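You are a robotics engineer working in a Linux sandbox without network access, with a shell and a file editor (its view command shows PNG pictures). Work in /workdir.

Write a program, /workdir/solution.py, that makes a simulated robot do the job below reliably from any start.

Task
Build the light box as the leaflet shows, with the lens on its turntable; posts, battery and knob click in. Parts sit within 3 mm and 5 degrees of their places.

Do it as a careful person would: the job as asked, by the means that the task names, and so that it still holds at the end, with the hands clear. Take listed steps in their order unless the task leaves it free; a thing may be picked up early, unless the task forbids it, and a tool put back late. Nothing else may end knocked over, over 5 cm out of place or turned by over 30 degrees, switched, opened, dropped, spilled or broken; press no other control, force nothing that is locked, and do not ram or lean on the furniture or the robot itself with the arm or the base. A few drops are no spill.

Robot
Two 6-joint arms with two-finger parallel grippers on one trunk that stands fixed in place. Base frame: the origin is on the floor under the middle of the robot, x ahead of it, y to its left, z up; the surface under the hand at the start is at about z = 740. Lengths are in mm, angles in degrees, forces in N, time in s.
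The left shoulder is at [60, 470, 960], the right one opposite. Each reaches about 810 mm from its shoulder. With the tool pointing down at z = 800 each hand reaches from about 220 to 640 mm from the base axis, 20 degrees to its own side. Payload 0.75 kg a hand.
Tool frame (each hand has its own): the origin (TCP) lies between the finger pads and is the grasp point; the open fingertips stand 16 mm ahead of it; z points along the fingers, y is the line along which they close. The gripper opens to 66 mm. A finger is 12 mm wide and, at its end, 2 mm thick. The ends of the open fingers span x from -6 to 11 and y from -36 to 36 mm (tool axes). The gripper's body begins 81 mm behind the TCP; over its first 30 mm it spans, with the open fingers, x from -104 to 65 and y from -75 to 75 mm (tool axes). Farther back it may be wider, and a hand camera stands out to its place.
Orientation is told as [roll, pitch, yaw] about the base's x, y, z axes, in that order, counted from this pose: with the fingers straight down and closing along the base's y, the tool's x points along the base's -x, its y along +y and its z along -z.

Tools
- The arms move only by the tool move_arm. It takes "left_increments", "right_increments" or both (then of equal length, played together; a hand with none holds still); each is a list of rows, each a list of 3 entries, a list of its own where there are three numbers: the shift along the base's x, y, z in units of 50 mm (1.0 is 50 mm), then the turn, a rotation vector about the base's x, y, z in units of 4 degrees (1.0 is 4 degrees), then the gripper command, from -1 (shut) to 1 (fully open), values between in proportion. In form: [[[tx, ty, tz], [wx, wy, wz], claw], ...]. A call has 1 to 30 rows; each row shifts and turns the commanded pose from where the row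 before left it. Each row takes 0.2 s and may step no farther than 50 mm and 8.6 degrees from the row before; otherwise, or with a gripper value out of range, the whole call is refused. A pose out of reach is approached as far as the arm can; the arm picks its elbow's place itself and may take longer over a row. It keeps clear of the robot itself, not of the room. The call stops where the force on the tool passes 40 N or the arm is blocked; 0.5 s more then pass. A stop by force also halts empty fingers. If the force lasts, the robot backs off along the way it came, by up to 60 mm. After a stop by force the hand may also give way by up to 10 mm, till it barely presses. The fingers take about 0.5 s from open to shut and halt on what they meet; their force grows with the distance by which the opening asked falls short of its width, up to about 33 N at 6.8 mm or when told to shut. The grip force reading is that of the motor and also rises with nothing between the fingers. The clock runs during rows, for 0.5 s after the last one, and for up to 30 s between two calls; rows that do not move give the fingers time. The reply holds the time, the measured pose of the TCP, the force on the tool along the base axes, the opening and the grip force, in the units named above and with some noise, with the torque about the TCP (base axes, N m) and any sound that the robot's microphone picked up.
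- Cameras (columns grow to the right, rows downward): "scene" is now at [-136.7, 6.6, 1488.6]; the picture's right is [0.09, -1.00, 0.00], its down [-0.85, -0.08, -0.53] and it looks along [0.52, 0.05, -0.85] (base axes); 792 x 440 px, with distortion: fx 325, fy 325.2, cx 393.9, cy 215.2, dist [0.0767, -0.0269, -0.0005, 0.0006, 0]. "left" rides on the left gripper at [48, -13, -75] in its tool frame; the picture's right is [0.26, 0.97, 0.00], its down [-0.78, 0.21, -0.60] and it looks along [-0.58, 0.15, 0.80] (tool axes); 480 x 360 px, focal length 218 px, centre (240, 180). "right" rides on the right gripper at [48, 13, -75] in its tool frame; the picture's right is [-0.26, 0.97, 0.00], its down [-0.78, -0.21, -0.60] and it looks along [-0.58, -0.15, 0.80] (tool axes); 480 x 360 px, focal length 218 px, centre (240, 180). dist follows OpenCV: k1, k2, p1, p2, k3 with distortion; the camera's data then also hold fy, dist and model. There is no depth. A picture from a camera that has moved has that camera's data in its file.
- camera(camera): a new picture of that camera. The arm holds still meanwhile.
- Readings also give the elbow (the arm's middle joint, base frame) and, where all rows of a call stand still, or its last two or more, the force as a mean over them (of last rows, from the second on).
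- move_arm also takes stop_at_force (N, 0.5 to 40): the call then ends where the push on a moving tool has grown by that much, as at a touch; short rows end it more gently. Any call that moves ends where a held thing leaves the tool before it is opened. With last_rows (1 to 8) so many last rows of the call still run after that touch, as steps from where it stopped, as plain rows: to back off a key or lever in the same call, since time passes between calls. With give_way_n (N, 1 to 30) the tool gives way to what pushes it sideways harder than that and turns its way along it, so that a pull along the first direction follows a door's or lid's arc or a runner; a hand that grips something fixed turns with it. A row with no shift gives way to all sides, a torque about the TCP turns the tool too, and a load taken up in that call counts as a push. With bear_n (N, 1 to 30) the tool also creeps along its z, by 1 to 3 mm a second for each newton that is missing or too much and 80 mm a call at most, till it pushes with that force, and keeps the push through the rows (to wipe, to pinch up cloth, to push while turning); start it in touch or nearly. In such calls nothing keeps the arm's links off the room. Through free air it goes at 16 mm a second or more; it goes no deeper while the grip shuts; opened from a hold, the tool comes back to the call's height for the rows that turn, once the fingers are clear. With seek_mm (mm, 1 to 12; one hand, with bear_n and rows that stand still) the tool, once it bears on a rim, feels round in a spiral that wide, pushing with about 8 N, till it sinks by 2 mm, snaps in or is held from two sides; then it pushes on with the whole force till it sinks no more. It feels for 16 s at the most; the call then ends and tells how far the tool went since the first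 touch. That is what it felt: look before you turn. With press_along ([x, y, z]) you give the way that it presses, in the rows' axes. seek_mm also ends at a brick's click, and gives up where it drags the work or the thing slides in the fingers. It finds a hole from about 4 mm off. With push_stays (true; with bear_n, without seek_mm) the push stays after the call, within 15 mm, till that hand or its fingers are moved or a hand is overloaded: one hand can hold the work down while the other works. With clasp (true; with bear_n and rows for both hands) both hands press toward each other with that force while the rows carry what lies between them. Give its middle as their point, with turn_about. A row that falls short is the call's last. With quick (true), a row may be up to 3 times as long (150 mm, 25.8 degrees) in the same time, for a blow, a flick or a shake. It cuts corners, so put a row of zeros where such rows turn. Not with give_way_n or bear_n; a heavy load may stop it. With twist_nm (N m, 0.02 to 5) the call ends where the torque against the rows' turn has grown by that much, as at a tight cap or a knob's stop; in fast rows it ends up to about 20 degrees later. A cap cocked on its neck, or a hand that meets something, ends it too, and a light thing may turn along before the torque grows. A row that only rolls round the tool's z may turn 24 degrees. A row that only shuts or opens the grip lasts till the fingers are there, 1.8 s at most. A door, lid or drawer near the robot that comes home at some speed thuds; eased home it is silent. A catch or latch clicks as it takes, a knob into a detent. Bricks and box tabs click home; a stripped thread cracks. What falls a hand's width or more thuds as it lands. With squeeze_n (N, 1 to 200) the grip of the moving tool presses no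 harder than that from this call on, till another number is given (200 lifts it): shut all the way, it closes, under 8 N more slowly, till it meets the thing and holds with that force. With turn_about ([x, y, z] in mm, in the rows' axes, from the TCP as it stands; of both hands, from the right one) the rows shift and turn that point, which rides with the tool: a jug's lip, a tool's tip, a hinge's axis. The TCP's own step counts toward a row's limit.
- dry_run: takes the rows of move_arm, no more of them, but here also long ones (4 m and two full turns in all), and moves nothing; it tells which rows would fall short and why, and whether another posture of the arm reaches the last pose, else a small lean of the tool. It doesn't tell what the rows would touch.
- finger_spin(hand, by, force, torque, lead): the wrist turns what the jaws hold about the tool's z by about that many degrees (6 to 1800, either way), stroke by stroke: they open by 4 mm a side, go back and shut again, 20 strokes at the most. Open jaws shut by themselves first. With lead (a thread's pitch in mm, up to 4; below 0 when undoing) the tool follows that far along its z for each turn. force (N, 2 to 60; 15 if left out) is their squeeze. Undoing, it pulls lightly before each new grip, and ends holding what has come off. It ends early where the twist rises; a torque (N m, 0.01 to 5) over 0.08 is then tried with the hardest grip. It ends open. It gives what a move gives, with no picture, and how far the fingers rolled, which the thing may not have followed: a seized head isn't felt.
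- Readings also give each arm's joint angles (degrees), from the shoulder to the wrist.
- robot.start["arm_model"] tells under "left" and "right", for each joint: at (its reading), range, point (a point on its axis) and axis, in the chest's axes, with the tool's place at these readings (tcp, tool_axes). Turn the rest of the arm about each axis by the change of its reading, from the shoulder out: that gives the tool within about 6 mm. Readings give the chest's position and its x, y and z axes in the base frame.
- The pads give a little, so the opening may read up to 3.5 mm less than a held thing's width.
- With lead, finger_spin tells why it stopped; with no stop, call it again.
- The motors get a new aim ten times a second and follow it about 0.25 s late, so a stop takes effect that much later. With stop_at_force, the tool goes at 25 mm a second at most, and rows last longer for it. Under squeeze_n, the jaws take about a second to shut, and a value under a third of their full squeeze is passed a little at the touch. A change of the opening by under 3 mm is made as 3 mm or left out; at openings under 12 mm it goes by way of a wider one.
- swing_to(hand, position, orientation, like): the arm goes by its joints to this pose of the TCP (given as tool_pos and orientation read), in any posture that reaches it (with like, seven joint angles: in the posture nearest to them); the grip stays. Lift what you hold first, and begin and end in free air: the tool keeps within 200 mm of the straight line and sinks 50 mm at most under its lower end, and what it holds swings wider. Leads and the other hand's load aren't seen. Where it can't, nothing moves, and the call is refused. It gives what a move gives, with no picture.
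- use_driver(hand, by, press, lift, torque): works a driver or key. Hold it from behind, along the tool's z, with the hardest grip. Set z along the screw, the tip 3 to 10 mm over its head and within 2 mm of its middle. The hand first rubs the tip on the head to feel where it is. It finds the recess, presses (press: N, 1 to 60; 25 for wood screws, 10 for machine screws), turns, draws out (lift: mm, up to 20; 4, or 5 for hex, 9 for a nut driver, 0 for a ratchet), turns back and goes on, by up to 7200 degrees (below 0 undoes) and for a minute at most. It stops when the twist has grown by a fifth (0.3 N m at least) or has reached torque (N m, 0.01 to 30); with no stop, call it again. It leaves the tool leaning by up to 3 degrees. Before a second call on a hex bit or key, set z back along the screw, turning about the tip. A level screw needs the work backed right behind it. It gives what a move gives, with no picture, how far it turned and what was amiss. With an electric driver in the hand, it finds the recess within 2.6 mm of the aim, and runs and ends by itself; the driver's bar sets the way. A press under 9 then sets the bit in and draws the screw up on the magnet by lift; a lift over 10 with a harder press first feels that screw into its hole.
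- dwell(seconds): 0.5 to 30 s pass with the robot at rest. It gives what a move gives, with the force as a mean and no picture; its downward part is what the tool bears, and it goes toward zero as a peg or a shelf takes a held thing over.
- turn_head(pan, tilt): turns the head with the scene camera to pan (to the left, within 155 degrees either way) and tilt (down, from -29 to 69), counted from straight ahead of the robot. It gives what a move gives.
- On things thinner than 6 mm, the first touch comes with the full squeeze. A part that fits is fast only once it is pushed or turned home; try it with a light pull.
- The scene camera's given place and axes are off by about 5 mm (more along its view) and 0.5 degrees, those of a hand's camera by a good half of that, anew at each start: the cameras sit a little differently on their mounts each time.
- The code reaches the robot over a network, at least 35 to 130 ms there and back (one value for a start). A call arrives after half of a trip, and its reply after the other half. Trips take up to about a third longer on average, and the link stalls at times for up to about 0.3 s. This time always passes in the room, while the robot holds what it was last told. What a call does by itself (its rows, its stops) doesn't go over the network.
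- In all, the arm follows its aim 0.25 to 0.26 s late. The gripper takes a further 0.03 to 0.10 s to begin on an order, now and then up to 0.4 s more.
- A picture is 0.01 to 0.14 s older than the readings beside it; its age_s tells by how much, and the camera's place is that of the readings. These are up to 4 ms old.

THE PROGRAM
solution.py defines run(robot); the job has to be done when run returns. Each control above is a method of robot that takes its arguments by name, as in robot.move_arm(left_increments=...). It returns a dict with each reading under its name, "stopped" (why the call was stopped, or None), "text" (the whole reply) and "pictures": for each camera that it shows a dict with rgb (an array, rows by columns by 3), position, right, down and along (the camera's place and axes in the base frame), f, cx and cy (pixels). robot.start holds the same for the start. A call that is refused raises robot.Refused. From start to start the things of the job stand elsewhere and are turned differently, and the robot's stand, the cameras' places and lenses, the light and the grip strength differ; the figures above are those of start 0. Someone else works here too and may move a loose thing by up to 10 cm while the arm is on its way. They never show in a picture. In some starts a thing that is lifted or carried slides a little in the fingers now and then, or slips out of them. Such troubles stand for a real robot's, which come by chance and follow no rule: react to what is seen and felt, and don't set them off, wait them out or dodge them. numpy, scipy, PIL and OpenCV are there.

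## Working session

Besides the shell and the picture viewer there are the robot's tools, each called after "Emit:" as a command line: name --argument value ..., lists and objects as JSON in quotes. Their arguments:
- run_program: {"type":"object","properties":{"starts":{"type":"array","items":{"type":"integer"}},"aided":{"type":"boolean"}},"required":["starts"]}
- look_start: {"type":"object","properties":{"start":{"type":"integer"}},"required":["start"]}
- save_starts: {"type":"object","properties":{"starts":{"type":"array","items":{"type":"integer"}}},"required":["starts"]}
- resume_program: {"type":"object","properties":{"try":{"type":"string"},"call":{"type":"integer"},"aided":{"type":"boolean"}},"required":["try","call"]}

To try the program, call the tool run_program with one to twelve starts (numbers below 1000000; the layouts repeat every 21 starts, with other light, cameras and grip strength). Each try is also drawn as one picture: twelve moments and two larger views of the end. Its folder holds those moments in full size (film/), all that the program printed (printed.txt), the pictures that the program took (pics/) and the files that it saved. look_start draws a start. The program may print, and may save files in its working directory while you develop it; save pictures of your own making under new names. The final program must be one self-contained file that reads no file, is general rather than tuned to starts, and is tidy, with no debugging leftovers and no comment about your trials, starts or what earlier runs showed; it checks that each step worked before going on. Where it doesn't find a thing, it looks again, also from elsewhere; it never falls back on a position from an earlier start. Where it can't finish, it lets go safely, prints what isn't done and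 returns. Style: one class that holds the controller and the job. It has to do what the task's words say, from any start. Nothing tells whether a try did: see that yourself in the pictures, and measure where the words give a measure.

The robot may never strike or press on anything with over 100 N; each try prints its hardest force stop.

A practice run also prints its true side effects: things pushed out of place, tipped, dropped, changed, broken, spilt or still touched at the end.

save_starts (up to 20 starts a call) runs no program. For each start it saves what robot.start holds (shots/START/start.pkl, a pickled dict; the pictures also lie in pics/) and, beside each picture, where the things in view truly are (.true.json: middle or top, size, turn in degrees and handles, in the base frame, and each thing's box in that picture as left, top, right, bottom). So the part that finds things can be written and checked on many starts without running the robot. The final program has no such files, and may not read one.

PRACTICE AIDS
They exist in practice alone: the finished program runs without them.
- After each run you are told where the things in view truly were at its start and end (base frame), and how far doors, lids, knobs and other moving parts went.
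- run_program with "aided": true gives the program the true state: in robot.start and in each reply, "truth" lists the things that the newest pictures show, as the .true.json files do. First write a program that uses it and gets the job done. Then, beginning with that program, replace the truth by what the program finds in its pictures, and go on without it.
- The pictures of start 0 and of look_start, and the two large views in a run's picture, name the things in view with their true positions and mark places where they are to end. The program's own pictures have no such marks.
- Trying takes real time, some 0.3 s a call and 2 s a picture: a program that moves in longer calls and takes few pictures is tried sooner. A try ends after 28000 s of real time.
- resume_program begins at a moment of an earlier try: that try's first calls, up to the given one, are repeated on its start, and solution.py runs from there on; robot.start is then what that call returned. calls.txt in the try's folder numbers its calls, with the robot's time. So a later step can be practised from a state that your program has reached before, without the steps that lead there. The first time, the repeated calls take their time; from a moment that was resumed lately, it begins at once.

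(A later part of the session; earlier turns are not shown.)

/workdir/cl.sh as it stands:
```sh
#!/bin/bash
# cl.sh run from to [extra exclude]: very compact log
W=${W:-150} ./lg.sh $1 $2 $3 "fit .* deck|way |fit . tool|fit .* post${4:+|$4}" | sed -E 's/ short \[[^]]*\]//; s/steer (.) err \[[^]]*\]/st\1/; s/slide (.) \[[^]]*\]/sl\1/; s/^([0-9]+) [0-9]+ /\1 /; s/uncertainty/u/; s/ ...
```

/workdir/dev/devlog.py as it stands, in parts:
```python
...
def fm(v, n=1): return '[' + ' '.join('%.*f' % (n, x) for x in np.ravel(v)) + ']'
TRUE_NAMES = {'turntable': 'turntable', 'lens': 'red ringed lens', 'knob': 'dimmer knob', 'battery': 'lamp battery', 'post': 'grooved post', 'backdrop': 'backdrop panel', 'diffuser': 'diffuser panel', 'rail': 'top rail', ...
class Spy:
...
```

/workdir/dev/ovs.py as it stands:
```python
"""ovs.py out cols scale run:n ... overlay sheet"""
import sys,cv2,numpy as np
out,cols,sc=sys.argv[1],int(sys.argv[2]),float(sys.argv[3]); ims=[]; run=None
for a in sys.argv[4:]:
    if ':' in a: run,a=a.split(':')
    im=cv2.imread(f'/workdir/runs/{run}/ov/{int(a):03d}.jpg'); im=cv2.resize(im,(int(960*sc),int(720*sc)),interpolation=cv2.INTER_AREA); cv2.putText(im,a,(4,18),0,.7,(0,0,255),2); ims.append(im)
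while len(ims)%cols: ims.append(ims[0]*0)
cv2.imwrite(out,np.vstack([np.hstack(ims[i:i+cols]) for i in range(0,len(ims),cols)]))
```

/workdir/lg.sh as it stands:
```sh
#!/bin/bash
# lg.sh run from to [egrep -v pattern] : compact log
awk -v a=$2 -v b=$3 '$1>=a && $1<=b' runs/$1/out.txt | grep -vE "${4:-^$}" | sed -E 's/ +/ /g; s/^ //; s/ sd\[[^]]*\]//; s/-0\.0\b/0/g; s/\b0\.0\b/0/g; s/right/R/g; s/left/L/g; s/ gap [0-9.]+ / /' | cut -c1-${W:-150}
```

```bash
cd /workdir; cat src/3_pictures.py; sed -n '/^FINGER/,/^def /p;/^def hand_balls/,/^def /p' src/1_geometry.py src/2_kit.py; sed -n 1,34p src/5_planning.py; sed -n 1,22p src/2_kit.py | cut -c1-150
```

```text
# ---------------------------------------------------------------- pictures

HUES = {"orange": (0.72, 0.45), "gold": (0.33, 0.9), "green": (-0.5, 0.3), "red": (0.8, 0.1)}


def project(view, points):
    """Pixels of points in the camera's frame."""
    depth = np.maximum(points[..., 2], 1.0)
    x, y = points[..., 0] / depth, points[..., 1] / depth
    if view.dist is not None:
        k1, k2, p1, p2, k3 = view.dist
        r = np.minimum(x * x + y * y, 2.5)
        gain = 1 + r * (k1 + r * (k2 + r * k3))
        x, y = x * gain + 2 * p1 * x * y + p2 * (r + 2 * x * x), y * gain + p1 * (r + 2 * y * y) + 2 * p2 * x * y
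    return np.stack([x, y], -1) * view.focal + view.centre


def sample(image, pixels):
    """The image at pixels of any shape; zero outside it."""
    flat = pixels.reshape(-1, 2).astype(np.float32)
    padded = np.vstack([flat, np.zeros((-len(flat) % 1024 + 1024, 2), np.float32)]).reshape(-1, 1024, 2)
    values = cv2.remap(image, padded, None, cv2.INTER_LINEAR)
    return values.reshape((-1,) + image.shape[2:])[:len(flat)].reshape(pixels.shape[:-1] + image.shape[2:])


def blank_out(mask, pixels):
    hull = cv2.convexHull(np.clip(pixels, -4000, 4000).round().astype(np.int32))
    cv2.fillConvexPoly(mask, hull, 0)


def borders(pixels, margin):
    """Pixels at a margin round the hull of each set of pixels, with their shares of its length."""
    ways = spin(Z, np.arange(0, 360, 11.25))[:, :2, 0]
    corners = np.take_along_axis(pixels, (pixels @ ways[::2].T).argmax(1)[..., None], 1)
    sides = np.roll(corners, -1, 1) - corners
    points = corners + margin[:, None, None] * ways[1::2] + np.linspace(0.125, 0.875, 4)[:, None, None, None] * sides
    lengths = np.minimum(norm(sides), 8 * margin[:, None]) + 0.3 * margin[:, None]
    return points, lengths / lengths.sum(1, keepdims=True) / 4


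def facing(eye, edges):
    """Which edge rows show toward an eye, and which of them are outline."""
    toward = unit(eye - edges[:, :3])
    a, b = dot(toward, edges[:, 6:9]), dot(toward, edges[:, 9:12])
    outline = (a > 0) != (b > 0)
    return np.where(np.abs(edges[:, 12]) == CURVED, outline, np.maximum(a, b) > 0.05), outline


def marks(view, T, edges, tint):
    """Pixels of edge rows, the direction across them, and the step in colour expected that way."""
    outline = facing(inv(T)[:3, 3], edges)[1]
    signed = np.abs(edges[:, 12]) == 1
    inward = np.where(signed[:, None], -edges[:, 9:12], -edges[:, 6:9] - edges[:, 9:12])
    pixels, ahead, inner = (project(view, put(T, edges[:, :3] + 0.2 * d)) for d in (0, edges[:, 3:6], inward))
    across = unit(ahead - pixels)[:, ::-1] * [-1, 1]
    across *= np.where(dot(across, inner - pixels) < 0, -1, 1)[:, None]
    by_mark = signed | (edges[:, 12] == SHADED)
    return pixels, across, np.where(by_mark[:, None], np.sign(edges[:, 12:]) * unit([1, 1, 1]), outline[:, None] * tint)


def contrast(difference, expected):
    return np.where(expected.any(-1), dot(difference, expected), norm(difference)) / np.sqrt(3)


def pixel_steps(view, T, points, across):
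    """How far each pixel goes across its edge for a step of the body."""
    pixels = project(view, put(T, points))
    slope = np.stack([dot(project(view, put(T, points + 0.1 * d)) - pixels, across) / 0.1 for d in (X, Y, Z)], 1)
    return np.hstack([slope, np.cross(points, slope) * RAD])


def nearest_steps(view, pixels, across, expected, reach):
    """Offset and strength of the likeliest step in colour within reach of each pixel."""
    offsets = np.arange(-reach - 1, reach + 1.01, 0.5)
    along = across[:, ::-1] * [1, -1]
    where = pixels[:, None] + offsets[:, None] * across[:, None]
    profile = sum(sample(view.image, where + k * along[:, None]) for k in (-1, 0, 1)) / 3
    strength = contrast(profile[:, 2:] - profile[:, :-2], expected[:, None])
    before, here, after = strength[:, :-2], strength[:, 1:-1], strength[:, 2:]
    peaks = (here >= before) & (here > after) & (here > 2)
    merit = np.where(peaks, np.sqrt(np.abs(here)) * np.exp(-0.5 * (offsets[2:-2] / (0.8 * reach))**2), 0)
    best = np.arange(len(pixels)), merit.argmax(1)
    a, b, c = before[best], here[best], after[best]
    found = merit[best] > 0
    return np.where(found, offsets[best[1] + 2] + 0.25 * (a - c) / np.minimum(a - 2 * b + c, -1e-6), 0), b * found


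def search_edges(view, T, edges, tint, cov, random):
    """The step of the body, among those that cov allows, that lays its edges best on the picture."""
    edges = edges[::1 + len(edges) // 90]
    pixels, across, expected = marks(view, T, edges, tint)
    root = np.linalg.cholesky(cov)
    spread = np.sqrt(np.mean(norm(pixel_steps(view, T, edges[:, :3], across) @ root)**2))
    best, scale = np.zeros((1, 6)), 1.3
    while spread * scale > 1.2:
        blur = np.clip(spread * scale / 5, 1, 4)
        image = cv2.GaussianBlur(view.image, (0, 0), blur)
        count = 2500 if spread * scale > 4 else 700
        tries = np.vstack([best, best[random.integers(len(best), size=count)] + scale * random.normal(size=(count, 6))])
        pixels = project(view, put(T @ twist(tries @ root.T), edges[:, :3]))
        step = contrast(sample(image, pixels + blur * across) - sample(image, pixels - blur * across), expected)
        merit = (step / (np.abs(step) + 15) * sample(view.free, pixels)).mean(1) - 0.003 * dot(tries, tries)
        best, scale = tries[np.argsort(-merit)[:12]], scale / 2.5
    return best[0] @ root.T


def fit_edges(view, T, edges, tint, cov, step):
    """Refines a step of the body. Gives it with its covariance and the share of edge rows that were met."""
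    prior = np.linalg.inv(cov)
    for reach in (4, 3, 2, 2):
        now = T @ twist(step)
        pixels, across, expected = marks(view, now, edges, tint)
        offset, strength = nearest_steps(view, pixels, across, expected, reach)
        strength *= sample(view.free, pixels) > 0.99
        J, change = pixel_steps(view, now, edges[:, :3], across), np.zeros(6)
        for width in np.array([0.6, 0.4, 0.25, 0.25]) * reach:
            weight = np.minimum(strength / 10, 1) / (1 + ((offset - J @ change) / width)**2)**2 / 0.7**2
            information = prior + J.T @ (J * weight[:, None])
            change = np.linalg.solve(information, J.T @ (weight * offset) - prior @ step)
        step = untwist(twist(step) @ twist(change))
    return step, np.linalg.inv(information), np.mean((strength > 3) & (np.abs(offset - J @ change) < 0.8))


def likeness(view, colour):
    """From 0 to 1, how much each pixel has the colour of a part."""
    brightness = view.image.mean(2)
    bright = view.image[(brightness > np.median(brightness)) & (view.image.max(2) < 250)]
    logs = np.log((view.image + 12) / (np.median(bright, 0) + 12))
    chroma = logs[..., :2] - logs[..., 1:]

    def hue(name):
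        aim = np.array(HUES[name])
        return np.clip(3 * chroma @ aim / dot(aim, aim) - 0.6, 0, 1) * np.clip((unit(chroma) @ unit(aim) - 0.85) / 0.1, 0, 1)

    dark = np.clip(-logs.max(2) / 0.7, 0, 1)
    if colour == "red ring":
        red = hue("red")
        filled = cv2.morphologyEx(np.maximum(dark, red), cv2.MORPH_CLOSE, np.ones((view.span // 10 * 2 + 1,) * 2))
        return (filled * np.minimum(2 * cv2.dilate(red, np.ones((view.span | 1,) * 2)), 1)).astype(np.float32)
    return (dark if colour == "dark" else hue(colour)).astype(np.float32)


def hand_balls(side):
    """Balls that fill the shut hand: x, y, z, radius, and the way that each goes as it opens."""
    balls = []
    for z in (15, 10.5, 4, -4, -14, -27, -43, -60):
        back = (16.5 - z) / 66
        radius = 1 + 12 * back
        balls += [(x, way * (6 * back + radius), z, radius, way)
                  for x in (-1 - 24 * back + radius, 9 + 13 * back - radius) for way in (-1, 1)]
    balls += [(x, way * (3 + 5 * back), 16.5 - 66 * back, 3, way) for way in (-1, 1)
              for back in (0.45, 0.6, 0.75, 0.9, 1.05) for x in (2 - 24 * back, 6 + 13 * back)]
    balls += [(17, 20 * way, -66, 17, way) for way in (-1, 1)]
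    balls += [(x, y, -94, 16, 0) for x in (-20, 7) for y in range(-63, 64, 21)]
    balls += [(52, 13 * side, -84, 14, 0), (32, 6 * side, -95, 11, 0), (-55, 0, -115, 25, 0), (-85, 0, -108, 27, 0),
              (-98, 0, -126, 28, 0), (0, 0, -128, 27, 0), (0, 0, -165, 36, 0), (0, 0, -200, 40, 0)]
    return np.array(balls, float)


# Corners of a finger, y counted outward from its pad: the tip, the two long edges, the root.
FINGER = np.array([(8.7, 0.36, 17.1), (-1, 0, 15.9), (-25.9, 6.8, -52.1), (20, 28.4, -42.7)])
FINGER = np.array([(8.7, 0.36, 17.1), (-1, 0, 15.9), (-25.9, 6.8, -52.1), (20, 28.4, -42.7)])
FINGER_ROOT = np.array([(33, 8, -54), (33, 40, -54), (-35, 9, -78), (-20, 50, -78), (20, 5, -66)])
FINGER_ROOT = np.array([(33, 8, -54), (33, 40, -54), (-35, 9, -78), (-20, 50, -78), (20, 5, -66)])




def finger_edges(gap):
def finger_edges(gap):
    # ------------------------------------------------------------ planning

    def room(self, *but, more=()):
        bodies = [body for body in self.parts + [self.deck, self.board] if not any(body is other for other in but)]
        placed = [(self.world(body), body.solids) for body in bodies]
        return arrange(placed + [(self.board.T @ LEAFLET[0], LEAFLET[1]), (frame(), SURROUNDINGS), *more])

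    def solve(self, arm, T):
        return joints_for(arm.side, T @ inv(arm.flange.T @ arm.tool.T))

    def tool_at(self, arm, q):
        return links(arm.side, q)[-1] @ arm.flange.T @ arm.tool.T

    def hand_at(self, arm, T, gap):
        return put(T, arm.hand[:, :3] + (np.asarray(gap)[..., None] / 2 * arm.hand[:, 4])[..., None] * Y)

    def balls(self, arm, q, gap):
        """Centres and radii of the balls that fill hand and arm."""
        _, shoulder, elbow, _, wrist, flange = links(arm.side, q)
        shoulder, elbow, wrist = (T[..., None, :3, 3] for T in (shoulder, elbow, wrist))
        fore = wrist + (elbow - wrist) * np.linspace(0.15, 1, 6)[:, None]
        upper = elbow + (shoulder - elbow) * np.array([[0.2], [0.4]])
        hand = self.hand_at(arm, flange @ arm.flange.T @ arm.tool.T, gap)
        return np.concatenate([hand, fore, upper], -2), np.r_[arm.hand[:, 3], [42] * 5, [52] * 3]

    def clearance(self, arm, q, gap, room, load=None, others=None):
        """The least gap between an arm, with a load, and the room or other balls."""
        centres, radii = self.balls(arm, q, gap)
        if load is not None:
            carried = put(self.tool_at(arm, q) @ load.T, load.kind.balls[:, :3])
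            centres, radii = np.concatenate([centres, carried], -2), np.r_[radii, load.kind.balls[:, 3]]
        gaps = (distance(centres, room) - radii).min(-1)
        return gaps if others is None else np.minimum(gaps, apart(centres, radii, others[:, :3], others[:, 3]) - 10)

# ---------------------------------------------------------------- the kit
# The deck's frame lies on its top at the centre pin, x toward the leaflet. The deck is loose on the work
# board, whose frame is where the deck's is at first. A part's frame lies at its foot, z up as it is built in.

DECK_HEIGHT, TABLE_TOP, BOARD_TOP = 768.0, -28.0, -20.0
WORK_AREA = grid(np.arange(-210, 270, 3), np.arange(-500, 460, 3))
SEARCH_PLACES = [(160, 220), (160, 80), (160, -120), (20, 150), (120, 360), (-20, 300), (60, -300), (-150, 80),
                 (-120, -320), (-165, -180), (-165, -40)]
HANDY_DECK = 448.0  # here both arms reach all round the deck with bent elbows
LONGEST_DRAW = 70.0  # any farther, and the near posts would stand beyond the board's edge
LEFT_MOVED = 44.0  # how far from its first place the deck may stay
STICK_HEIGHT, STICK_LIFT = 21.0, 34.0  # of a pushing post's foot over the board, and between strokes
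SPAN, POST_HEIGHT, RAIL_HEIGHT, TURNTABLE_TOP = 95.0, 140.0, 12.0, 26.0
SHAFT, POCKET = (-11.0, -134.0, 0.0), (37.0, -134.0, -11.0)
CORNERS = [(SPAN, -SPAN), (SPAN, SPAN), (-SPAN, -SPAN), (-SPAN, SPAN)]
BOARD_SOLIDS = np.array([block(-160, 200, -400, 400, -60, BOARD_TOP), block(-121, -89, 144, 366, -40, -2),
                         block(-3, 13, 181, 339, -40, 5), block(107, 123, 181, 339, -40, 5)])
DECK_SOLIDS = np.array([block(-110, 110, -110, 110, -40, 0), block(-29, 74, -155, -100, -40, 0),
                        drum(3.5, -5, 13), drum(3, -5, 10, *SHAFT[:2])])
DECK_EDGES = np.vstack(
    [rim(-110, 110, -110, 110, 0, mark=BRIGHTER, step=6)]
    + [rim(x - 6.3, x + 6.3, y - 6.3, y + 6.3, 0, mark=BRIGHTER, hole=True) for x, y in CORNERS]
```

```bash
cd /workdir; ./cl.sh 023_start100 928 1083 "slL|slR|gap"; python3 dev/ovs.py /tmp/o.png 3 0.55 023_start89:1079 1081 1086 984 1011 1020
```

```text
928 fR diffuser n103 met0.72 [-0.4 -0.6 0.2 -0.3 0.2 0] err[0.1 -0.8 -0.6] t0
928 MEASURED diffuser [0.3 0.9 0.5] sure True clicked False
928 ===== 11 rail deck [477.0 -12.1 771.5 0 -0.3 1.5]
928 > examine rail
930 detect rail 0.54 [58.5 -255.5 -14.0] yaw0
930 fR rail n112 met0.95 [0.7 0.8 -0.9 0 0.2 -0.1] err[-3.1 -1.2 -5.8] t0
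930 > examine rail
933 detect rail 0.64 [58.5 -207.5 -14.0] yaw0
933 fR rail n91 met1.00 [-0.8 1.8 0.1 0 0.1 0] err[-4.5 -2.3 -5.6] t0
933 > pick cost8.5 pad[-60 -0 10] way[0.79 -0.00 -0.61]
936 fR rail n114 met0.95 [1.0 1.0 -1.2 0 0 0] err[-3.7 -2.2 -6.0] t0
938 stR F [-3 -2 4] 
939 stR F [-4 -2 3] 
942 fR rail n47 met0.83 [1.0 0.1 -0.4 -0.2 0 0] err[-2.5 -2.0 -7.8] t0
942 > insert R
945 fR rail n47 met0.88 [0.3 -0.4 -0.3 -0.3 0.1 -0.1] err[1.6 -1.8 -7.3] t0
945 u 1.51
948 fL rail n117 met0.74 [0.2 -0.1 -0.5 -0.1 0.1 -0.1] err[1.5 -1.2 -7.5] t0
948 u 0.85
950 fL rail n112 met0.61 [-1.2 -0.3 -0.1 -0.3 -0.1 0.2] err[0.3 -3.0 -7.6] t0
950 u 0.76
952 fL rail n110 met0.72 [-0.3 -0.1 -0.2 -0.1 0 0] err[-0.5 -3.0 -7.3] t1
953 stR F [-2 -7 -1] feet[-94.7 94.8 160.6 95.3 95.5 160.9]
954 stR F [-4 -9 0] feet[-94.3 95.8 151.7 95.7 95.7 151.7]
955 stR F [4 11 5] feet[-94.2 96.0 151.1 95.8 96.8 153.0]
956 fL rail n119 met0.72 [-0.6 -0.4 -2.2 -0.1 1.9 0] err[-0.6 -3.5 -8.1] t0
958 fL rail n118 met0.72 [-0.2 -0.1 -3.3 -0.2 2.2 0.1] err[-0.6 -3.8 -9.6] t1
959 stR F [-3 -10 0] feet[-95.2 94.7 150.3 94.5 94.1 140.1]
960 fL rail n122 met0.70 [0 -0.2 -0.7 0 0.5 -0.1] err[-1.1 -4.1 -9.7] t3
962 fL rail n121 met0.73 [-1.0 -0.2 -4.4 -0.2 4.1 0] err[-2.9 -4.4 -9.4] t3
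964 fL rail n121 met0.74 [-1.0 0.2 -4.3 -0.2 4.3 0.1] err[-3.1 -3.7 -9.8] t3
967 fR rail n21 met0.68 [0.7 0 2.2 0.1 -0.1 -0.1] err[-1.5 -3.7 -8.6] t3
968 fL rail n86 met0.74 [-0.2 -0.3 -1.0 -0.3 0.4 -0.3] err[-1.5 -4.1 -9.6] t3
968 u 0.84
971 fL rail n83 met0.79 BOLD(0.49) [10.5 -5.4 -0.7 11.1 -0.6 -4.3] err[8.2 -9.3 -11.3] t3
971 u 4.84
973 fL rail n85 met0.80 BOLD(0.52) [-8.9 -5.7 -3.7 7.6 1.0 -1.6] err[-1.2 -14.3 -14.9] t3
973 u 4.24
976 fL rail n118 met0.36 REJECT [-4.6 -3.1 1.6 0 3.7 4.1] err[-1.1 -14.4 -15.2] t3
978 fL rail n130 met0.16 REJECT [-0.1 -4.9 -10.4 -0.5 5.5 -2.2] err[1.9 -17.3 -9.7] t19
980 fL rail n127 met0.20 REJECT [-3.0 3.3 1.2 -0.1 0.5 -1.3] err[2.1 -17.8 -10.0] t19
983 stR F [3 11 -2] feet[-94.6 94.4 160.0 95.4 94.8 161.2]
984 stR F [1 3 -0] feet[-94.4 94.6 151.8 95.5 95.0 153.9]
985 stR F [1 5 -0] feet[-94.5 94.7 148.6 95.5 95.3 151.0]
986 fL rail n128 met0.20 REJECT [1.5 6.9 7.4 0.1 -1.5 1.2] err[2.3 -16.8 -8.2] t16
987 stR F [0 6 4] feet[-94.2 94.4 145.7 95.7 95.4 150.1]
988 fL rail n129 met0.24 REJECT [-3.2 1.2 -4.5 -0.3 4.5 -1.8] err[2.5 -16.9 -8.1] t16
990 fL rail n135 met0.26 REJECT [-2.3 -1.1 -0.8 -1.1 5.4 -1.8] err[2.2 -16.1 -1.0] t20
991 stR F [-2 -10 3] feet[-94.3 94.9 141.8 95.6 95.0 139.5]
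992 stR F [-3 -11 2] feet[-94.3 95.7 141.5 95.7 96.2 138.3]
994 fL rail n132 met0.29 REJECT [-0.9 -2.1 1.0 -0.4 4.6 -2.1] err[1.6 -16.5 -1.2] t21
998 fL rail n140 met0.25 REJECT [1.0 -2.1 0.6 0.3 0 -0.2] err[65.6 -87.5 150.8] t167
999 fR rail n45 met0.52 [-0.6 0.1 1.5 0 1.0 -0.1] err[65.3 -87.4 152.1] t167
999 MEASURED rail [1.3 1.1 2.5] sure True clicked False
999 ===== 12 rail deck [476.8 -11.8 771.6 0 -0.3 1.1]
999 > pick cost2.5 pad[-12 0 10] way[-0.00 0.00 -1.00]
1001 fR rail n81 met1.00 [-1.0 -0.8 -0.5 0 0.1 0] err[2.3 1.1 -6.0] t0
1003 stR F [1 0 1] 
1004 stR F [-0 0 3] 
1007 fR rail n50 met0.98 [0.8 0.1 -0.8 0 -0.1 0.1] err[3.4 1.0 -7.6] t0
1007 > insert R
1009 fR rail n51 met1.00 [0.9 0 -0.2 0 0.2 0] err[2.7 -0.4 -6.8] t0
1009 u 2.08
1012 fL rail n112 met0.66 [1.9 -0.1 -2.2 -0.1 0.1 -0.3] err[2.9 -0.1 -8.7] t0
1012 u 0.96
1015 fL rail n148 met0.58 [-1.3 0.2 1.6 -0.4 -0.5 0] err[1.6 -0.6 -7.9] t0
1015 u 0.49
1017 fL rail n148 met0.65 BOLD(0.53) [-0.7 -2.6 -0.6 -0.5 0.3 -1.6] err[1.3 -3.0 -7.4] t1
1020 stR F [9 7 1] feet[-94.8 -95.9 158.7 95.2 -94.9 159.0]
1021 stR F [8 8 1] feet[-95.3 -95.3 149.4 94.7 -94.2 150.2]
1022 stR F [9 7 3] feet[-94.7 -94.4 145.7 95.3 -93.5 147.9]
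1023 fL rail n140 met0.67 BOLD(0.54) [1.1 -2.6 -0.2 -0.9 -0.2 -3.0] err[2.9 -4.9 -8.4] t2
1024 stR F [6 5 5] feet[-93.4 -91.7 143.1 96.4 -100.6 146.6]
1025 fL rail n139 met0.71 [0.6 -1.1 -0.1 -0.5 -0.3 -1.1] err[3.5 -5.6 -9.2] t3
1027 fL rail n141 met0.65 [0.1 -0.9 0.3 -0.3 -1.2 -0.8] err[3.4 -6.0 -9.2] t4
1029 fL rail n140 met0.68 [0.1 -0.8 0.4 -0.2 -0.9 -0.4] err[3.6 -6.4 -9.3] t4
1032 fR rail n64 met0.97 BOLD(0.15) [0 7.2 1.8 0.7 -1.2 5.4] err[4.4 -0.1 -7.4] t4
1033 fL rail n151 met0.60 [-2.7 -0.4 -0.1 0.9 -0.7 -0.2] err[1.7 -0.7 -7.6] t4
1033 u 1.57
1035 fL rail n150 met0.63 [-0.2 -0.5 -0.2 -0.1 0.2 -0.3] err[1.1 -0.9 -7.2] t4
1035 u 1.13
1038 fL rail n89 met0.78 BOLD(0.57) [3.0 -2.4 -5.8 0.8 0.7 0.5] err[4.0 -2.6 -12.8] t4
1038 u 3.16
1041 fL rail n102 met0.75 [2.0 2.9 4.1 -0.1 -1.3 0.7] err[5.4 0.4 -8.9] t4
1043 fL rail n111 met0.72 [-0.1 0.1 0.3 0.3 0.2 -0.1] err[5.3 -0.5 -8.8] t1
1044 stR F [-3 -1 -0] feet[-93.1 -94.0 162.1 96.9 -94.5 162.0]
1045 stR F [6 5 2] feet[-94.4 -95.1 159.2 95.6 -95.6 157.8]
1046 stR F [9 7 2] feet[-94.8 -94.8 150.7 95.2 -96.4 148.7]
1047 stR F [6 5 5] feet[-94.5 -94.5 150.3 95.5 -95.8 148.5]
1048 fL rail n114 met0.72 [-0.2 0.2 -0.2 0.1 -1.1 0.1] err[4.8 -0.4 -9.8] t1
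1050 fL rail n114 met0.72 [-0.5 0.1 0.4 0.1 -0.5 0.1] err[3.9 -0.9 -9.7] t0
1052 fL rail n113 met0.72 [-0.2 0.1 0.2 0.1 -0.6 0] err[3.7 -0.7 -9.6] t0
1055 fR rail n56 met0.95 [-0.4 0.4 1.4 -0.1 0.6 -0.1] err[4.2 -0.2 -8.2] t0
1056 fL rail n110 met0.68 [-0.1 0.1 -1.0 0.1 -0.3 0] err[3.8 -0.1 -8.9] t0
1056 u 1.15
1059 fL rail n151 met0.58 [-2.3 -0.3 1.2 -0.2 -0.1 -0.1] err[0.4 -0.6 -7.7] t0
1059 u 0.75
1061 fL rail n151 met0.58 [0 -0.1 0 -0.1 0 0] err[1.0 -0.5 -7.9] t0
1062 stR F [3 4 1] feet[-95.5 -95.1 158.5 94.5 -94.7 157.9]
1063 stR F [2 3 2] feet[-94.5 -94.8 151.7 95.5 -94.4 151.5]
1064 stR F [4 4 1] feet[-94.8 -95.4 145.0 95.2 -95.5 143.9]
1065 fL rail n145 met0.50 [-0.3 0 0.2 0 0 0] err[0.5 0.1 -7.4] t0
1066 stR F [4 4 3] feet[-94.2 -95.1 141.0 95.8 -95.5 139.9]
1067 fL rail n143 met0.54 [-0.1 -0.1 -0.1 0 -0.3 -0.2] err[0.2 -0.8 -7.6] t0
1068 stR F [7 6 8] feet[-94.4 -94.9 140.2 95.6 -96.1 140.0]
1070 fL rail n145 met0.49 [0.4 0.1 0.2 -0.2 0.1 0] err[1.0 -0.7 -7.4] t0
1072 ## TROUBLE the R arm can't go straight there
1072 > recover
1072 ===== 12 rail deck [476.4 -12.6 771.6 0.1 -0.3 1.9]
1072 > pick cost1.1 pad[0 -0 10] way[0.13 0.00 -0.99]
1074 fR rail n77 met0.99 [-0.4 0.1 -0.9 0.1 0.2 0.6] err[-0.3 0.4 -6.2] t0
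1076 stR F [2 1 3] 
1077 stR F [2 1 2] 
1080 fR rail n55 met1.00 [0.5 0 -1.6 0.1 -0.5 -0.1] err[1.2 0 -7.7] t0
1080 > insert R
1082 fR rail n56 met0.91 [0.6 0 -0.1 0 0.2 0] err[1.6 0.2 -7.8] t0
1082 u 1.92
1083 GUARD
1083 END
```

```bash
cd /workdir; python3 dev/ovs.py /tmp/o2.png 3 0.55 023_start100:948 952 956 971 1015 1023; python3 - <<'E'
import cv2,numpy as np
cv2.imwrite('/tmp/o3.png',np.vstack([cv2.imread('/tmp/o.png'),cv2.imread('/tmp/o2.png')]))
E
for s in 86 91 92 97 99; do echo "== $s"; awk '/===== 11/{p=1} p' runs/023_start$s/out.txt | grep -E "=====|MEASURED|> pick|hand_over|> insert|##|REJECT|BOLD|review|shove" | grep -v "deck n\|post n" | sed -E 's/ +/ /g; s/ sd\[[^]]*\]//; s/-0\.0\b/0/g; s/\b0\.0\b/0/g; s/^ ([0-9]+) [0-9]+/\1/; s/ sure True clicked False//; s/ deck \[.*//; s/light bar/bar/; s/ n[0-9]+ / /; s/chi[0-9]+ \[[^]]*\]//' | cut -c1-70 | tr '\n' ';'; echo; done
```

```text
== 86
710 ===== 11 rail;715 > pick cost5.3 pad[-24 0 10] way[0.38 -0.00 -0.92];724 > insert right;750 fit left rail met0.86 BOLD(0.70)  err[3.7 -6.3 -9.0] t0;751 fit right rail met0.80 BOLD(0.26)  err[5.6 0.5 -8.9] t0;751 MEASURED rail [4.8 -0.9 1.1];751 ===== 11 rail;751 > pick cost1.6 pad[0 0 10] way[0.38 -0.00 -0.92];762 > insert left;786 MEASURED rail [1.4 0.5 0.5];786 ===== 12 rail;786 > pick cost2.1 pad[0 0 10] way[-0.00 -0.00 -1.00];796 > insert right;809 fit left rail met0.69 BOLD(0.57)  err[0 -2.4 -7.7] t1;835 fit left rail met0.83 BOLD(0.61)  err[0.5 -5.8 -10.7] t0;836 MEASURED rail [1.0 -0.5 0.2];836 ===== 13 bar;841 > pick cost3.7 pad[-24 -0 10] way[0.26 -0.00 -0.97];844 fit right bar met1.00 BOLD(0.79)  err[-0.2 -0.7 -0.1] t0;850 > insert right;872 MEASURED bar [1.8 -0.1 0.6];872 ===== 14 bar;872 > pick cost2.0 pad[-0 -0 10] way[-0.00 -0.00 -1.00];880 > insert right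;905 MEASURED bar [1.0 0.3 2.1];905 > review;907 fit left backdrop met0.96 BOLD(0.65)  err[4.7 -5.7 -1.1] t0;907 fit left bar met0.76 BOLD(0.60)  err[3.4 2.1 -2.8] t0;910 fit right diffuser met0.68 BOLD(0.55)  err[-3.4 -10.3 3.7] t0;910 fit right lens met0.73 BOLD(0.59)  err[0.7 0.9 -1.9] t0;916 > review;920 fit right backdrop met0.99 BOLD(0.88)  err[-1.7 3.2 1.3] t0;920 fit right diffuser met1.00 BOLD(0.41)  err[4.1 -0.5 0.3] t0;
== 91
812 ===== 11 rail;817 fit right rail met0.85 BOLD(0.68)  err[0.7 0 -5.8] t0;817 > pick cost8.5 pad[-60 -0 10] way[0.79 -0.00 -0.61];827 > insert right;876 fit left rail met0.71 BOLD(0.58)  err[-7.3 0.2 -0.7] t3;878 fit left rail met0.87 BOLD(0.60)  err[3.6 -3.8 -7.6] t3;915 fit right rail met0.61 BOLD(0.50)  err[-3.7 0.1 -8.9] t0;915 MEASURED rail [2.5 -0.9 1.2];915 ===== 11 rail;915 > pick cost1.4 pad[-0 -0 10] way[0.13 -0.00 -0.99];924 > insert left;948 MEASURED rail [1.3 0.2 0.4];948 ===== 12 rail;948 > pick cost2.2 pad[-12 -0 10] way[0.00 0.00 -1.00];957 > insert right;967 fit left rail met0.62 BOLD(0.46)  err[1.6 -2.6 -8.3] t1;982 fit right rail met0.94 BOLD(0.45)  err[3.8 0 -8.8] t3;983 fit left rail met0.70 BOLD(0.57)  err[1.8 -3.6 -8.7] t3;1013 1559 MEASURED rail [0.5 5.5 2.9];1013 1559 ===== 12 rail;1013 1559 > pick cost1.1 pad[-0 0 10] way[0.13 -0.00 -0.99];1021 1568 > insert right;1041 1593 fit left rail met0.75 BOLD(0.57)  err[0.9 -2.5 -7.2] t1;1060 1620 MEASURED rail [1.3 -0.2 1.2];1060 1620 ===== 13 bar;1065 1632 > pick cost7.8 pad[-24 0 10] way[0.79 -0.00 -0.61];1075 1650 > insert right;1080 1663 fit left rail met0.71 BOLD(0.61)  err[0.5 -1.7 -8.3] t0;1097 1678 MEASURED bar [0.8 0.4 0.5];1097 1678 ===== 14 bar;1097 1678 > pick cost2.7 pad[-12 -0 10] way[0.13 0.00 -0.99];
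== 92
677 ===== 11 rail;681 > pick cost3.9 pad[0 -0 10] way[-0.50 -0.00 -0.87];690 > insert right;715 MEASURED rail [0.5 0.7 0.2];715 ===== 12 rail;715 > pick cost2.4 pad[-0 -0 10] way[-0.00 0.00 -1.00];724 > insert right;744 MEASURED rail [0.7 0.4 0.2];744 ===== 13 bar;749 fit right bar met0.54 REJECT  err[-19.2 -1.5 0.5] t0;751 > pick cost2.9 pad[-12 -0 10] way[0.13 0.00 -0.99];761 > insert right;781 MEASURED bar [1.9 0 0.8];781 ===== 14 bar;781 > pick cost2.1 pad[-0 -0 10] way[0.00 -0.00 -1.00];789 > insert right;811 MEASURED bar [0.5 0.4 0.8];811 > review;816 fit left backdrop met0.28 REJECT  err[0.6 1.1 -0.7] t0;816 fit left diffuser met0.86 BOLD(0.71)  err[-5.5 5.8 0.3] t0;816 fit left bar met0.94 BOLD(0.83)  err[-0.2 0.9 -1.8] t0;819 ===== 9 diffuser;819 ===== 9 diffuser;819 ===== 9 diffuser;819 ===== 9 diffuser;819 ===== 9 diffuser;819 ## GAVE UP step;819 > review;823 fit right backdrop met0.30 REJECT  err[-3.2 0.3 0.4] t0;
== 97
809 ===== 11 rail;813 > pick cost5.9 pad[36 0 10] way[-0.38 0.00 -0.92];822 > insert right;849 MEASURED rail [1.4 1.0 0.3];849 ===== 12 rail;849 > pick cost2.1 pad[-0 -0 10] way[0.00 -0.00 -1.00];857 > insert right;877 MEASURED rail [1.2 0 0.3];877 ===== 13 bar;882 > pick cost3.6 pad[12 -0 10] way[-0.38 -0.00 -0.92];891 > insert right;912 MEASURED bar [1.2 -0.6 1.4];912 ===== 14 bar;912 > pick cost2.1 pad[0 0 10] way[0.00 -0.00 -1.00];920 > insert right;927 fit left bar met0.78 BOLD(0.65)  err[3.9 -1.9 -2.9] t1;960 MEASURED bar [2.2 0.4 1.3];960 > review;965 fit right diffuser met0.65 BOLD(0.54)  err[-0.2 5.7 -0.6] t0;965 fit right diffuser met0.89 BOLD(0.70)  err[5.8 -1.9 -0.3] t0;970 ===== 9 diffuser;970 ===== 9 diffuser;970 ===== 9 diffuser;970 ===== 9 diffuser;970 ===== 9 diffuser;970 ## GAVE UP step;970 ===== 10 diffuser;970 ===== 10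 diffuser;970 ===== 10 diffuser;970 ===== 10 diffuser;970 ===== 10 diffuser;970 ## GAVE UP step;970 > review;
== 99
979 ===== 11 rail;983 > pick cost5.4 pad[-24 -0 10] way[0.38 0.00 -0.92];993 > insert right;1017 1505 MEASURED rail [0.7 1.1 0.8];1017 1505 ===== 12 rail;1017 1505 > pick cost2.3 pad[0 -0 10] way[-0.00 -0.00 -1.00];1025 1516 > insert right;1045 1536 MEASURED rail [0.5 0.3 0.4];1045 1536 ===== 13 bar;1050 1545 > pick cost5.3 pad[-0 0 10] way[0.38 -0.00 -0.92];1059 1559 > insert right;1081 1586 MEASURED bar [0.2 1.0 0.4];1081 1586 ===== 14 bar;1081 1586 > pick cost2.1 pad[-0 -0 10] way[-0.00 -0.00 -1.00];1089 1598 > insert right;
```

View /tmp/o3.png

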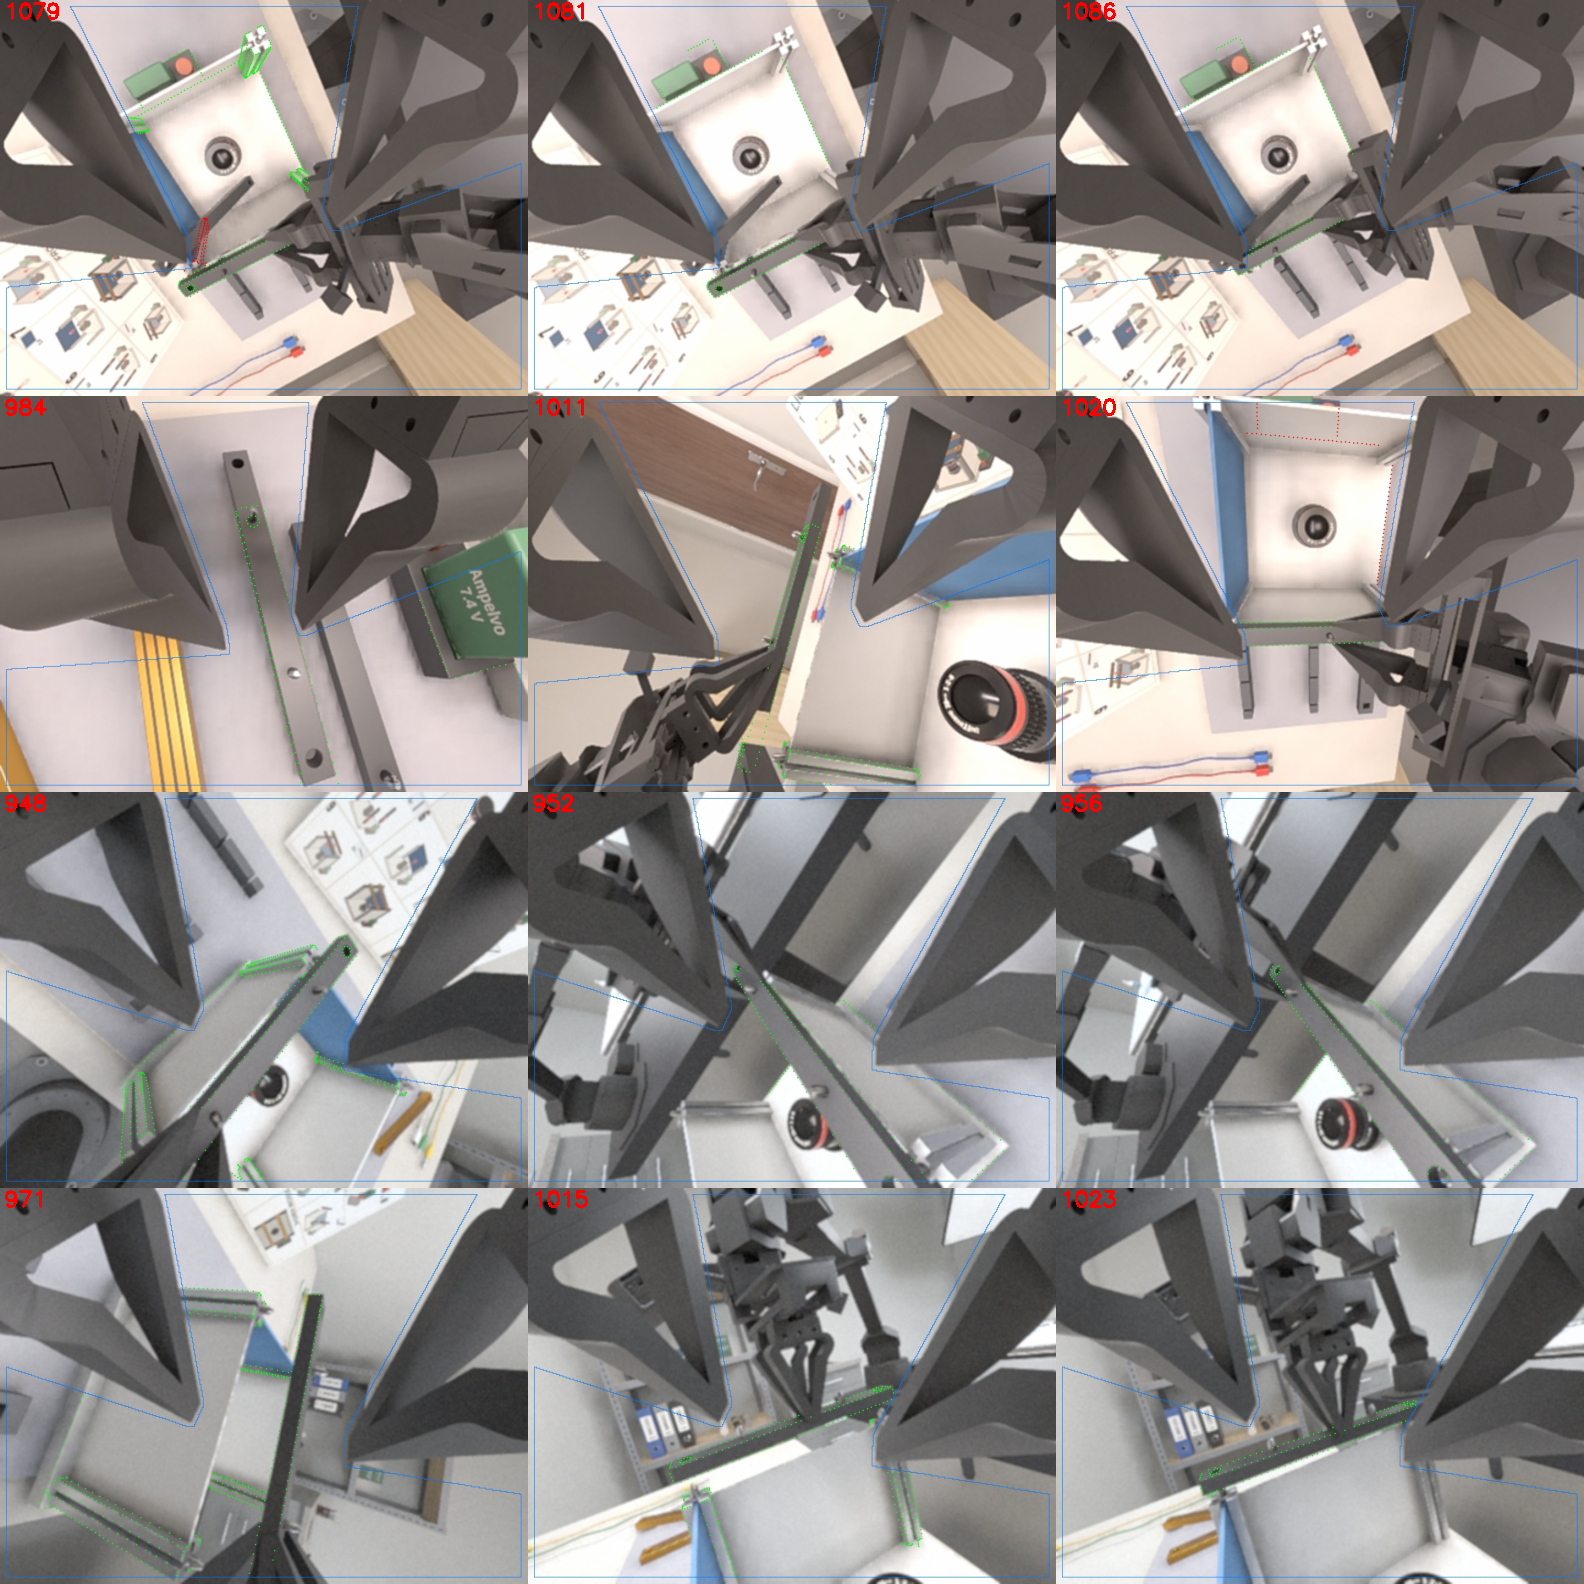

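```bash
cd /workdir; ./cl.sh 023_start102 21 215 "sl[LR]|slide|gap|uncert|steer" | cut -c1-120 | head -90
```

```text
21 fR fingers n46 met1.00 [0 0 0 0 0 0] 
21 calib L [0.3 0.5 -0.8 0.8 -1.1 -1.7] [-0.5 -0.2 0 0 0 0] [1.08 -1.08 -0.19 0.19 0.21 0.10]
21 calib R [-1.9 -0.2 0.9 3.1 -0.4 -2.2] [-0.2 -0.3 -1.8 0 -0.1 0] [-1.43 2.59 -3.35 0.20 -0.21 -0.25]
21 deck [442.8 -19.2 768.3 0 0 -0.6]
21 ===== 0 turntable deck [442.8 -19.2 768.3 0 0 -0.6]
21 > examine turntable
23 detect turntable 0.84 [-153.0 -260.0 -1.2] yaw0
23 fR turntable n74 met0.58 REJECT [-2.4 -5.5 -3.3 -9.0 2.2 0] err[0 6.5 0] t0
25 detect turntable 0.77 [-147.0 -269.0 -1.2] yaw0
25 fR turntable n73 met0.44 REJECT [-3.9 2.8 0.5 7.5 7.3 -0.1] err[6.0 -2.5 0] t0
27 detect turntable 0.78 [-154.5 -272.0 -1.2] yaw0
27 fR turntable n74 met0.59 REJECT [2.7 8.0 -3.6 9.3 -2.7 0] err[-1.4 -5.5 0] t0
27 > search turntable
27 > take_stock
29 detect turntable 0.30 [-48.0 214.0 -1.2] yaw0
31 detect turntable 0.34 [-210.0 -128.0 -9.2] yaw0
31 > examine turntable
33 detect turntable 0.05 [-229.5 -120.5 -9.2] yaw0
33 detect turntable 0.48 [-234.0 -215.0 -9.2] yaw0
33 fR turntable n49 met0.24 REJECT [1.1 10.4 0 0 0 0] err[-81.1 51.6 -8.0] t0
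36 detect turntable 0.20 [-205.5 -131.0 -9.2] yaw0
36 detect turntable 0.28 [-201.0 -116.0 -9.2] yaw0
38 detect turntable 0.12 [-234.0 -147.5 -9.2] yaw0
38 detect turntable 0.44 [-201.0 -200.0 -9.2] yaw0
38 fR turntable n60 met0.15 REJECT [-0.4 8.5 0.4 0 0 0] err[-48.1 66.6 -8.0] t0
38 > search turntable
38 > take_stock
40 detect turntable 0.30 [-153.0 -365.0 -1.2] yaw0
42 detect turntable 0.24 [-171.0 -149.0 -9.2] yaw0
44 detect turntable 0.34 [-87.0 -119.0 -1.2] yaw0
44 > examine turntable
46 detect turntable 0.35 [-109.5 -112.8 -1.2] yaw0
46 detect turntable 0.29 [-75.0 -132.3 -1.2] yaw0
48 detect turntable 0.28 [-63.0 -129.3 -1.2] yaw0
48 detect turntable 0.40 [-207.0 -96.3 -9.2] yaw0
51 detect turntable 0.16 [-75.0 -112.8 -1.2] yaw0
51 detect turntable 0.33 [-153.0 -126.3 -1.2] yaw0
51 > search turntable
51 > take_stock
53 detect turntable 0.32 [-153.0 -365.0 -1.2] yaw0
53 > examine turntable
55 detect turntable 0.07 [-147.0 -365.0 -1.2] yaw0
55 detect turntable 0.24 [-267.0 -449.0 -9.2] yaw0
57 detect turntable 0.30 [-159.0 -362.0 -1.2] yaw0
57 detect turntable 0.25 [-156.0 -359.0 -1.2] yaw0
60 detect turntable 0.27 [-132.0 -389.0 -1.2] yaw0
60 detect turntable 0.38 [-150.0 -296.0 -1.2] yaw0
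60 > search turntable
60 > take_stock
63 detect turntable 0.30 [-48.0 214.0 -1.2] yaw0
65 detect turntable 0.34 [-171.0 -146.0 -9.2] yaw0
65 > examine turntable
67 detect turntable 0.00 
67 detect turntable 0.38 [-221.2 -188.0 -9.2] yaw0
69 detect turntable 0.20 [-200.2 -168.5 -9.2] yaw0
69 detect turntable 0.28 [-215.2 -188.0 -9.2] yaw0
72 detect turntable 0.05 [-174.7 -122.0 -9.2] yaw0
72 detect turntable 0.26 [-233.2 -152.0 -9.2] yaw0
72 > recover
72 ===== 0 turntable deck [443.6 -17.6 767.1 0.1 0 -0.6]
72 > search turntable
72 > take_stock
74 detect turntable 0.28 [-24.0 211.0 -1.2] yaw0
76 detect turntable 0.14 [-120.0 -92.0 -1.2] yaw0
78 detect turntable 0.21 [-63.0 -146.0 -1.2] yaw0
81 detect turntable 0.33 [-129.0 -281.0 -1.2] yaw0
81 > examine turntable
83 detect turntable 0.18 [-126.0 -263.0 -1.2] yaw0
83 detect turntable 0.46 [-132.0 -239.0 -1.2] yaw0
83 fR turntable n75 met0.87 BOLD(0.27) [-22.3 -26.4 -2.0 0.1 -0.1 -0.2] err[-1.0 1.4 -0.4] t0
83 > pick cost1.5 pad[0 -0 19] way[0.11 -0.07 -0.99]
86 fR turntable n71 met0.89 [-0.5 -1.7 -1.5 -0.1 0.2 0.1] err[-1.3 0.4 -0.7] t0
92 fR turntable n53 met0.70 [1.2 -1.3 0.5 -0.8 0.3 0] err[-0.8 1.3 -0.4] t0
92 > insert R
94 fR turntable n50 met0.92 [-0.3 0.1 0.2 0 1.1 0] err[0.5 1.0 -2.6] t2
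96 fL turntable n80 met0.82 [-0.1 0.5 0.2 0 -0.1 0] err[-0.3 -0.6 -2.4] t2
98 fL turntable n81 met0.84 [0 0 -0.1 -0.1 -0.1 0] err[0.6 -0.7 -2.3] t1
104 fL turntable n79 met0.74 [0 0 -0.5 -0.4 -0.5 0] err[0.1 -0.3 -2.9] t1
108 fL turntable n96 met0.82 [0.5 0.1 -1.6 0.6 0.6 0.1] err[-0.6 0.3 -2.4] t0
109 fR turntable n72 met0.96 BOLD(0.80) [0.4 -0.2 -1.1 0.2 0.7 0.4] err[-0.2 0.8 -3.5] t0
109 MEASURED turntable [0.9 -3.5 0.7] sure True clicked False
109 ===== 1 lens deck [443.2 -17.2 767.0 0.1 0 -0.6]
109 > draw_deck
109 > examine lens
111 detect lens 0.69 [-108.0 -366.5 2.6] yaw0
111 fR lens n145 met0.61 [-1.2 -3.0 0.4 -0.2 0.2 0] err[-0.3 2.1 -0.3] t0
111 > pick cost0.9 pad[-0 -0 36] way[0.11 -0.07 -0.99]
114 fR lens n148 met0.74 [-1.6 -1.4 0.8 -0.1 0.1 0] err[-1.1 1.2 -0.2] t0
120 fR lens n103 met0.57 [0.1 -0.2 0.1 0.1 0.4 0] err[-1.5 1.2 0.3] t1
120 > insert R
```

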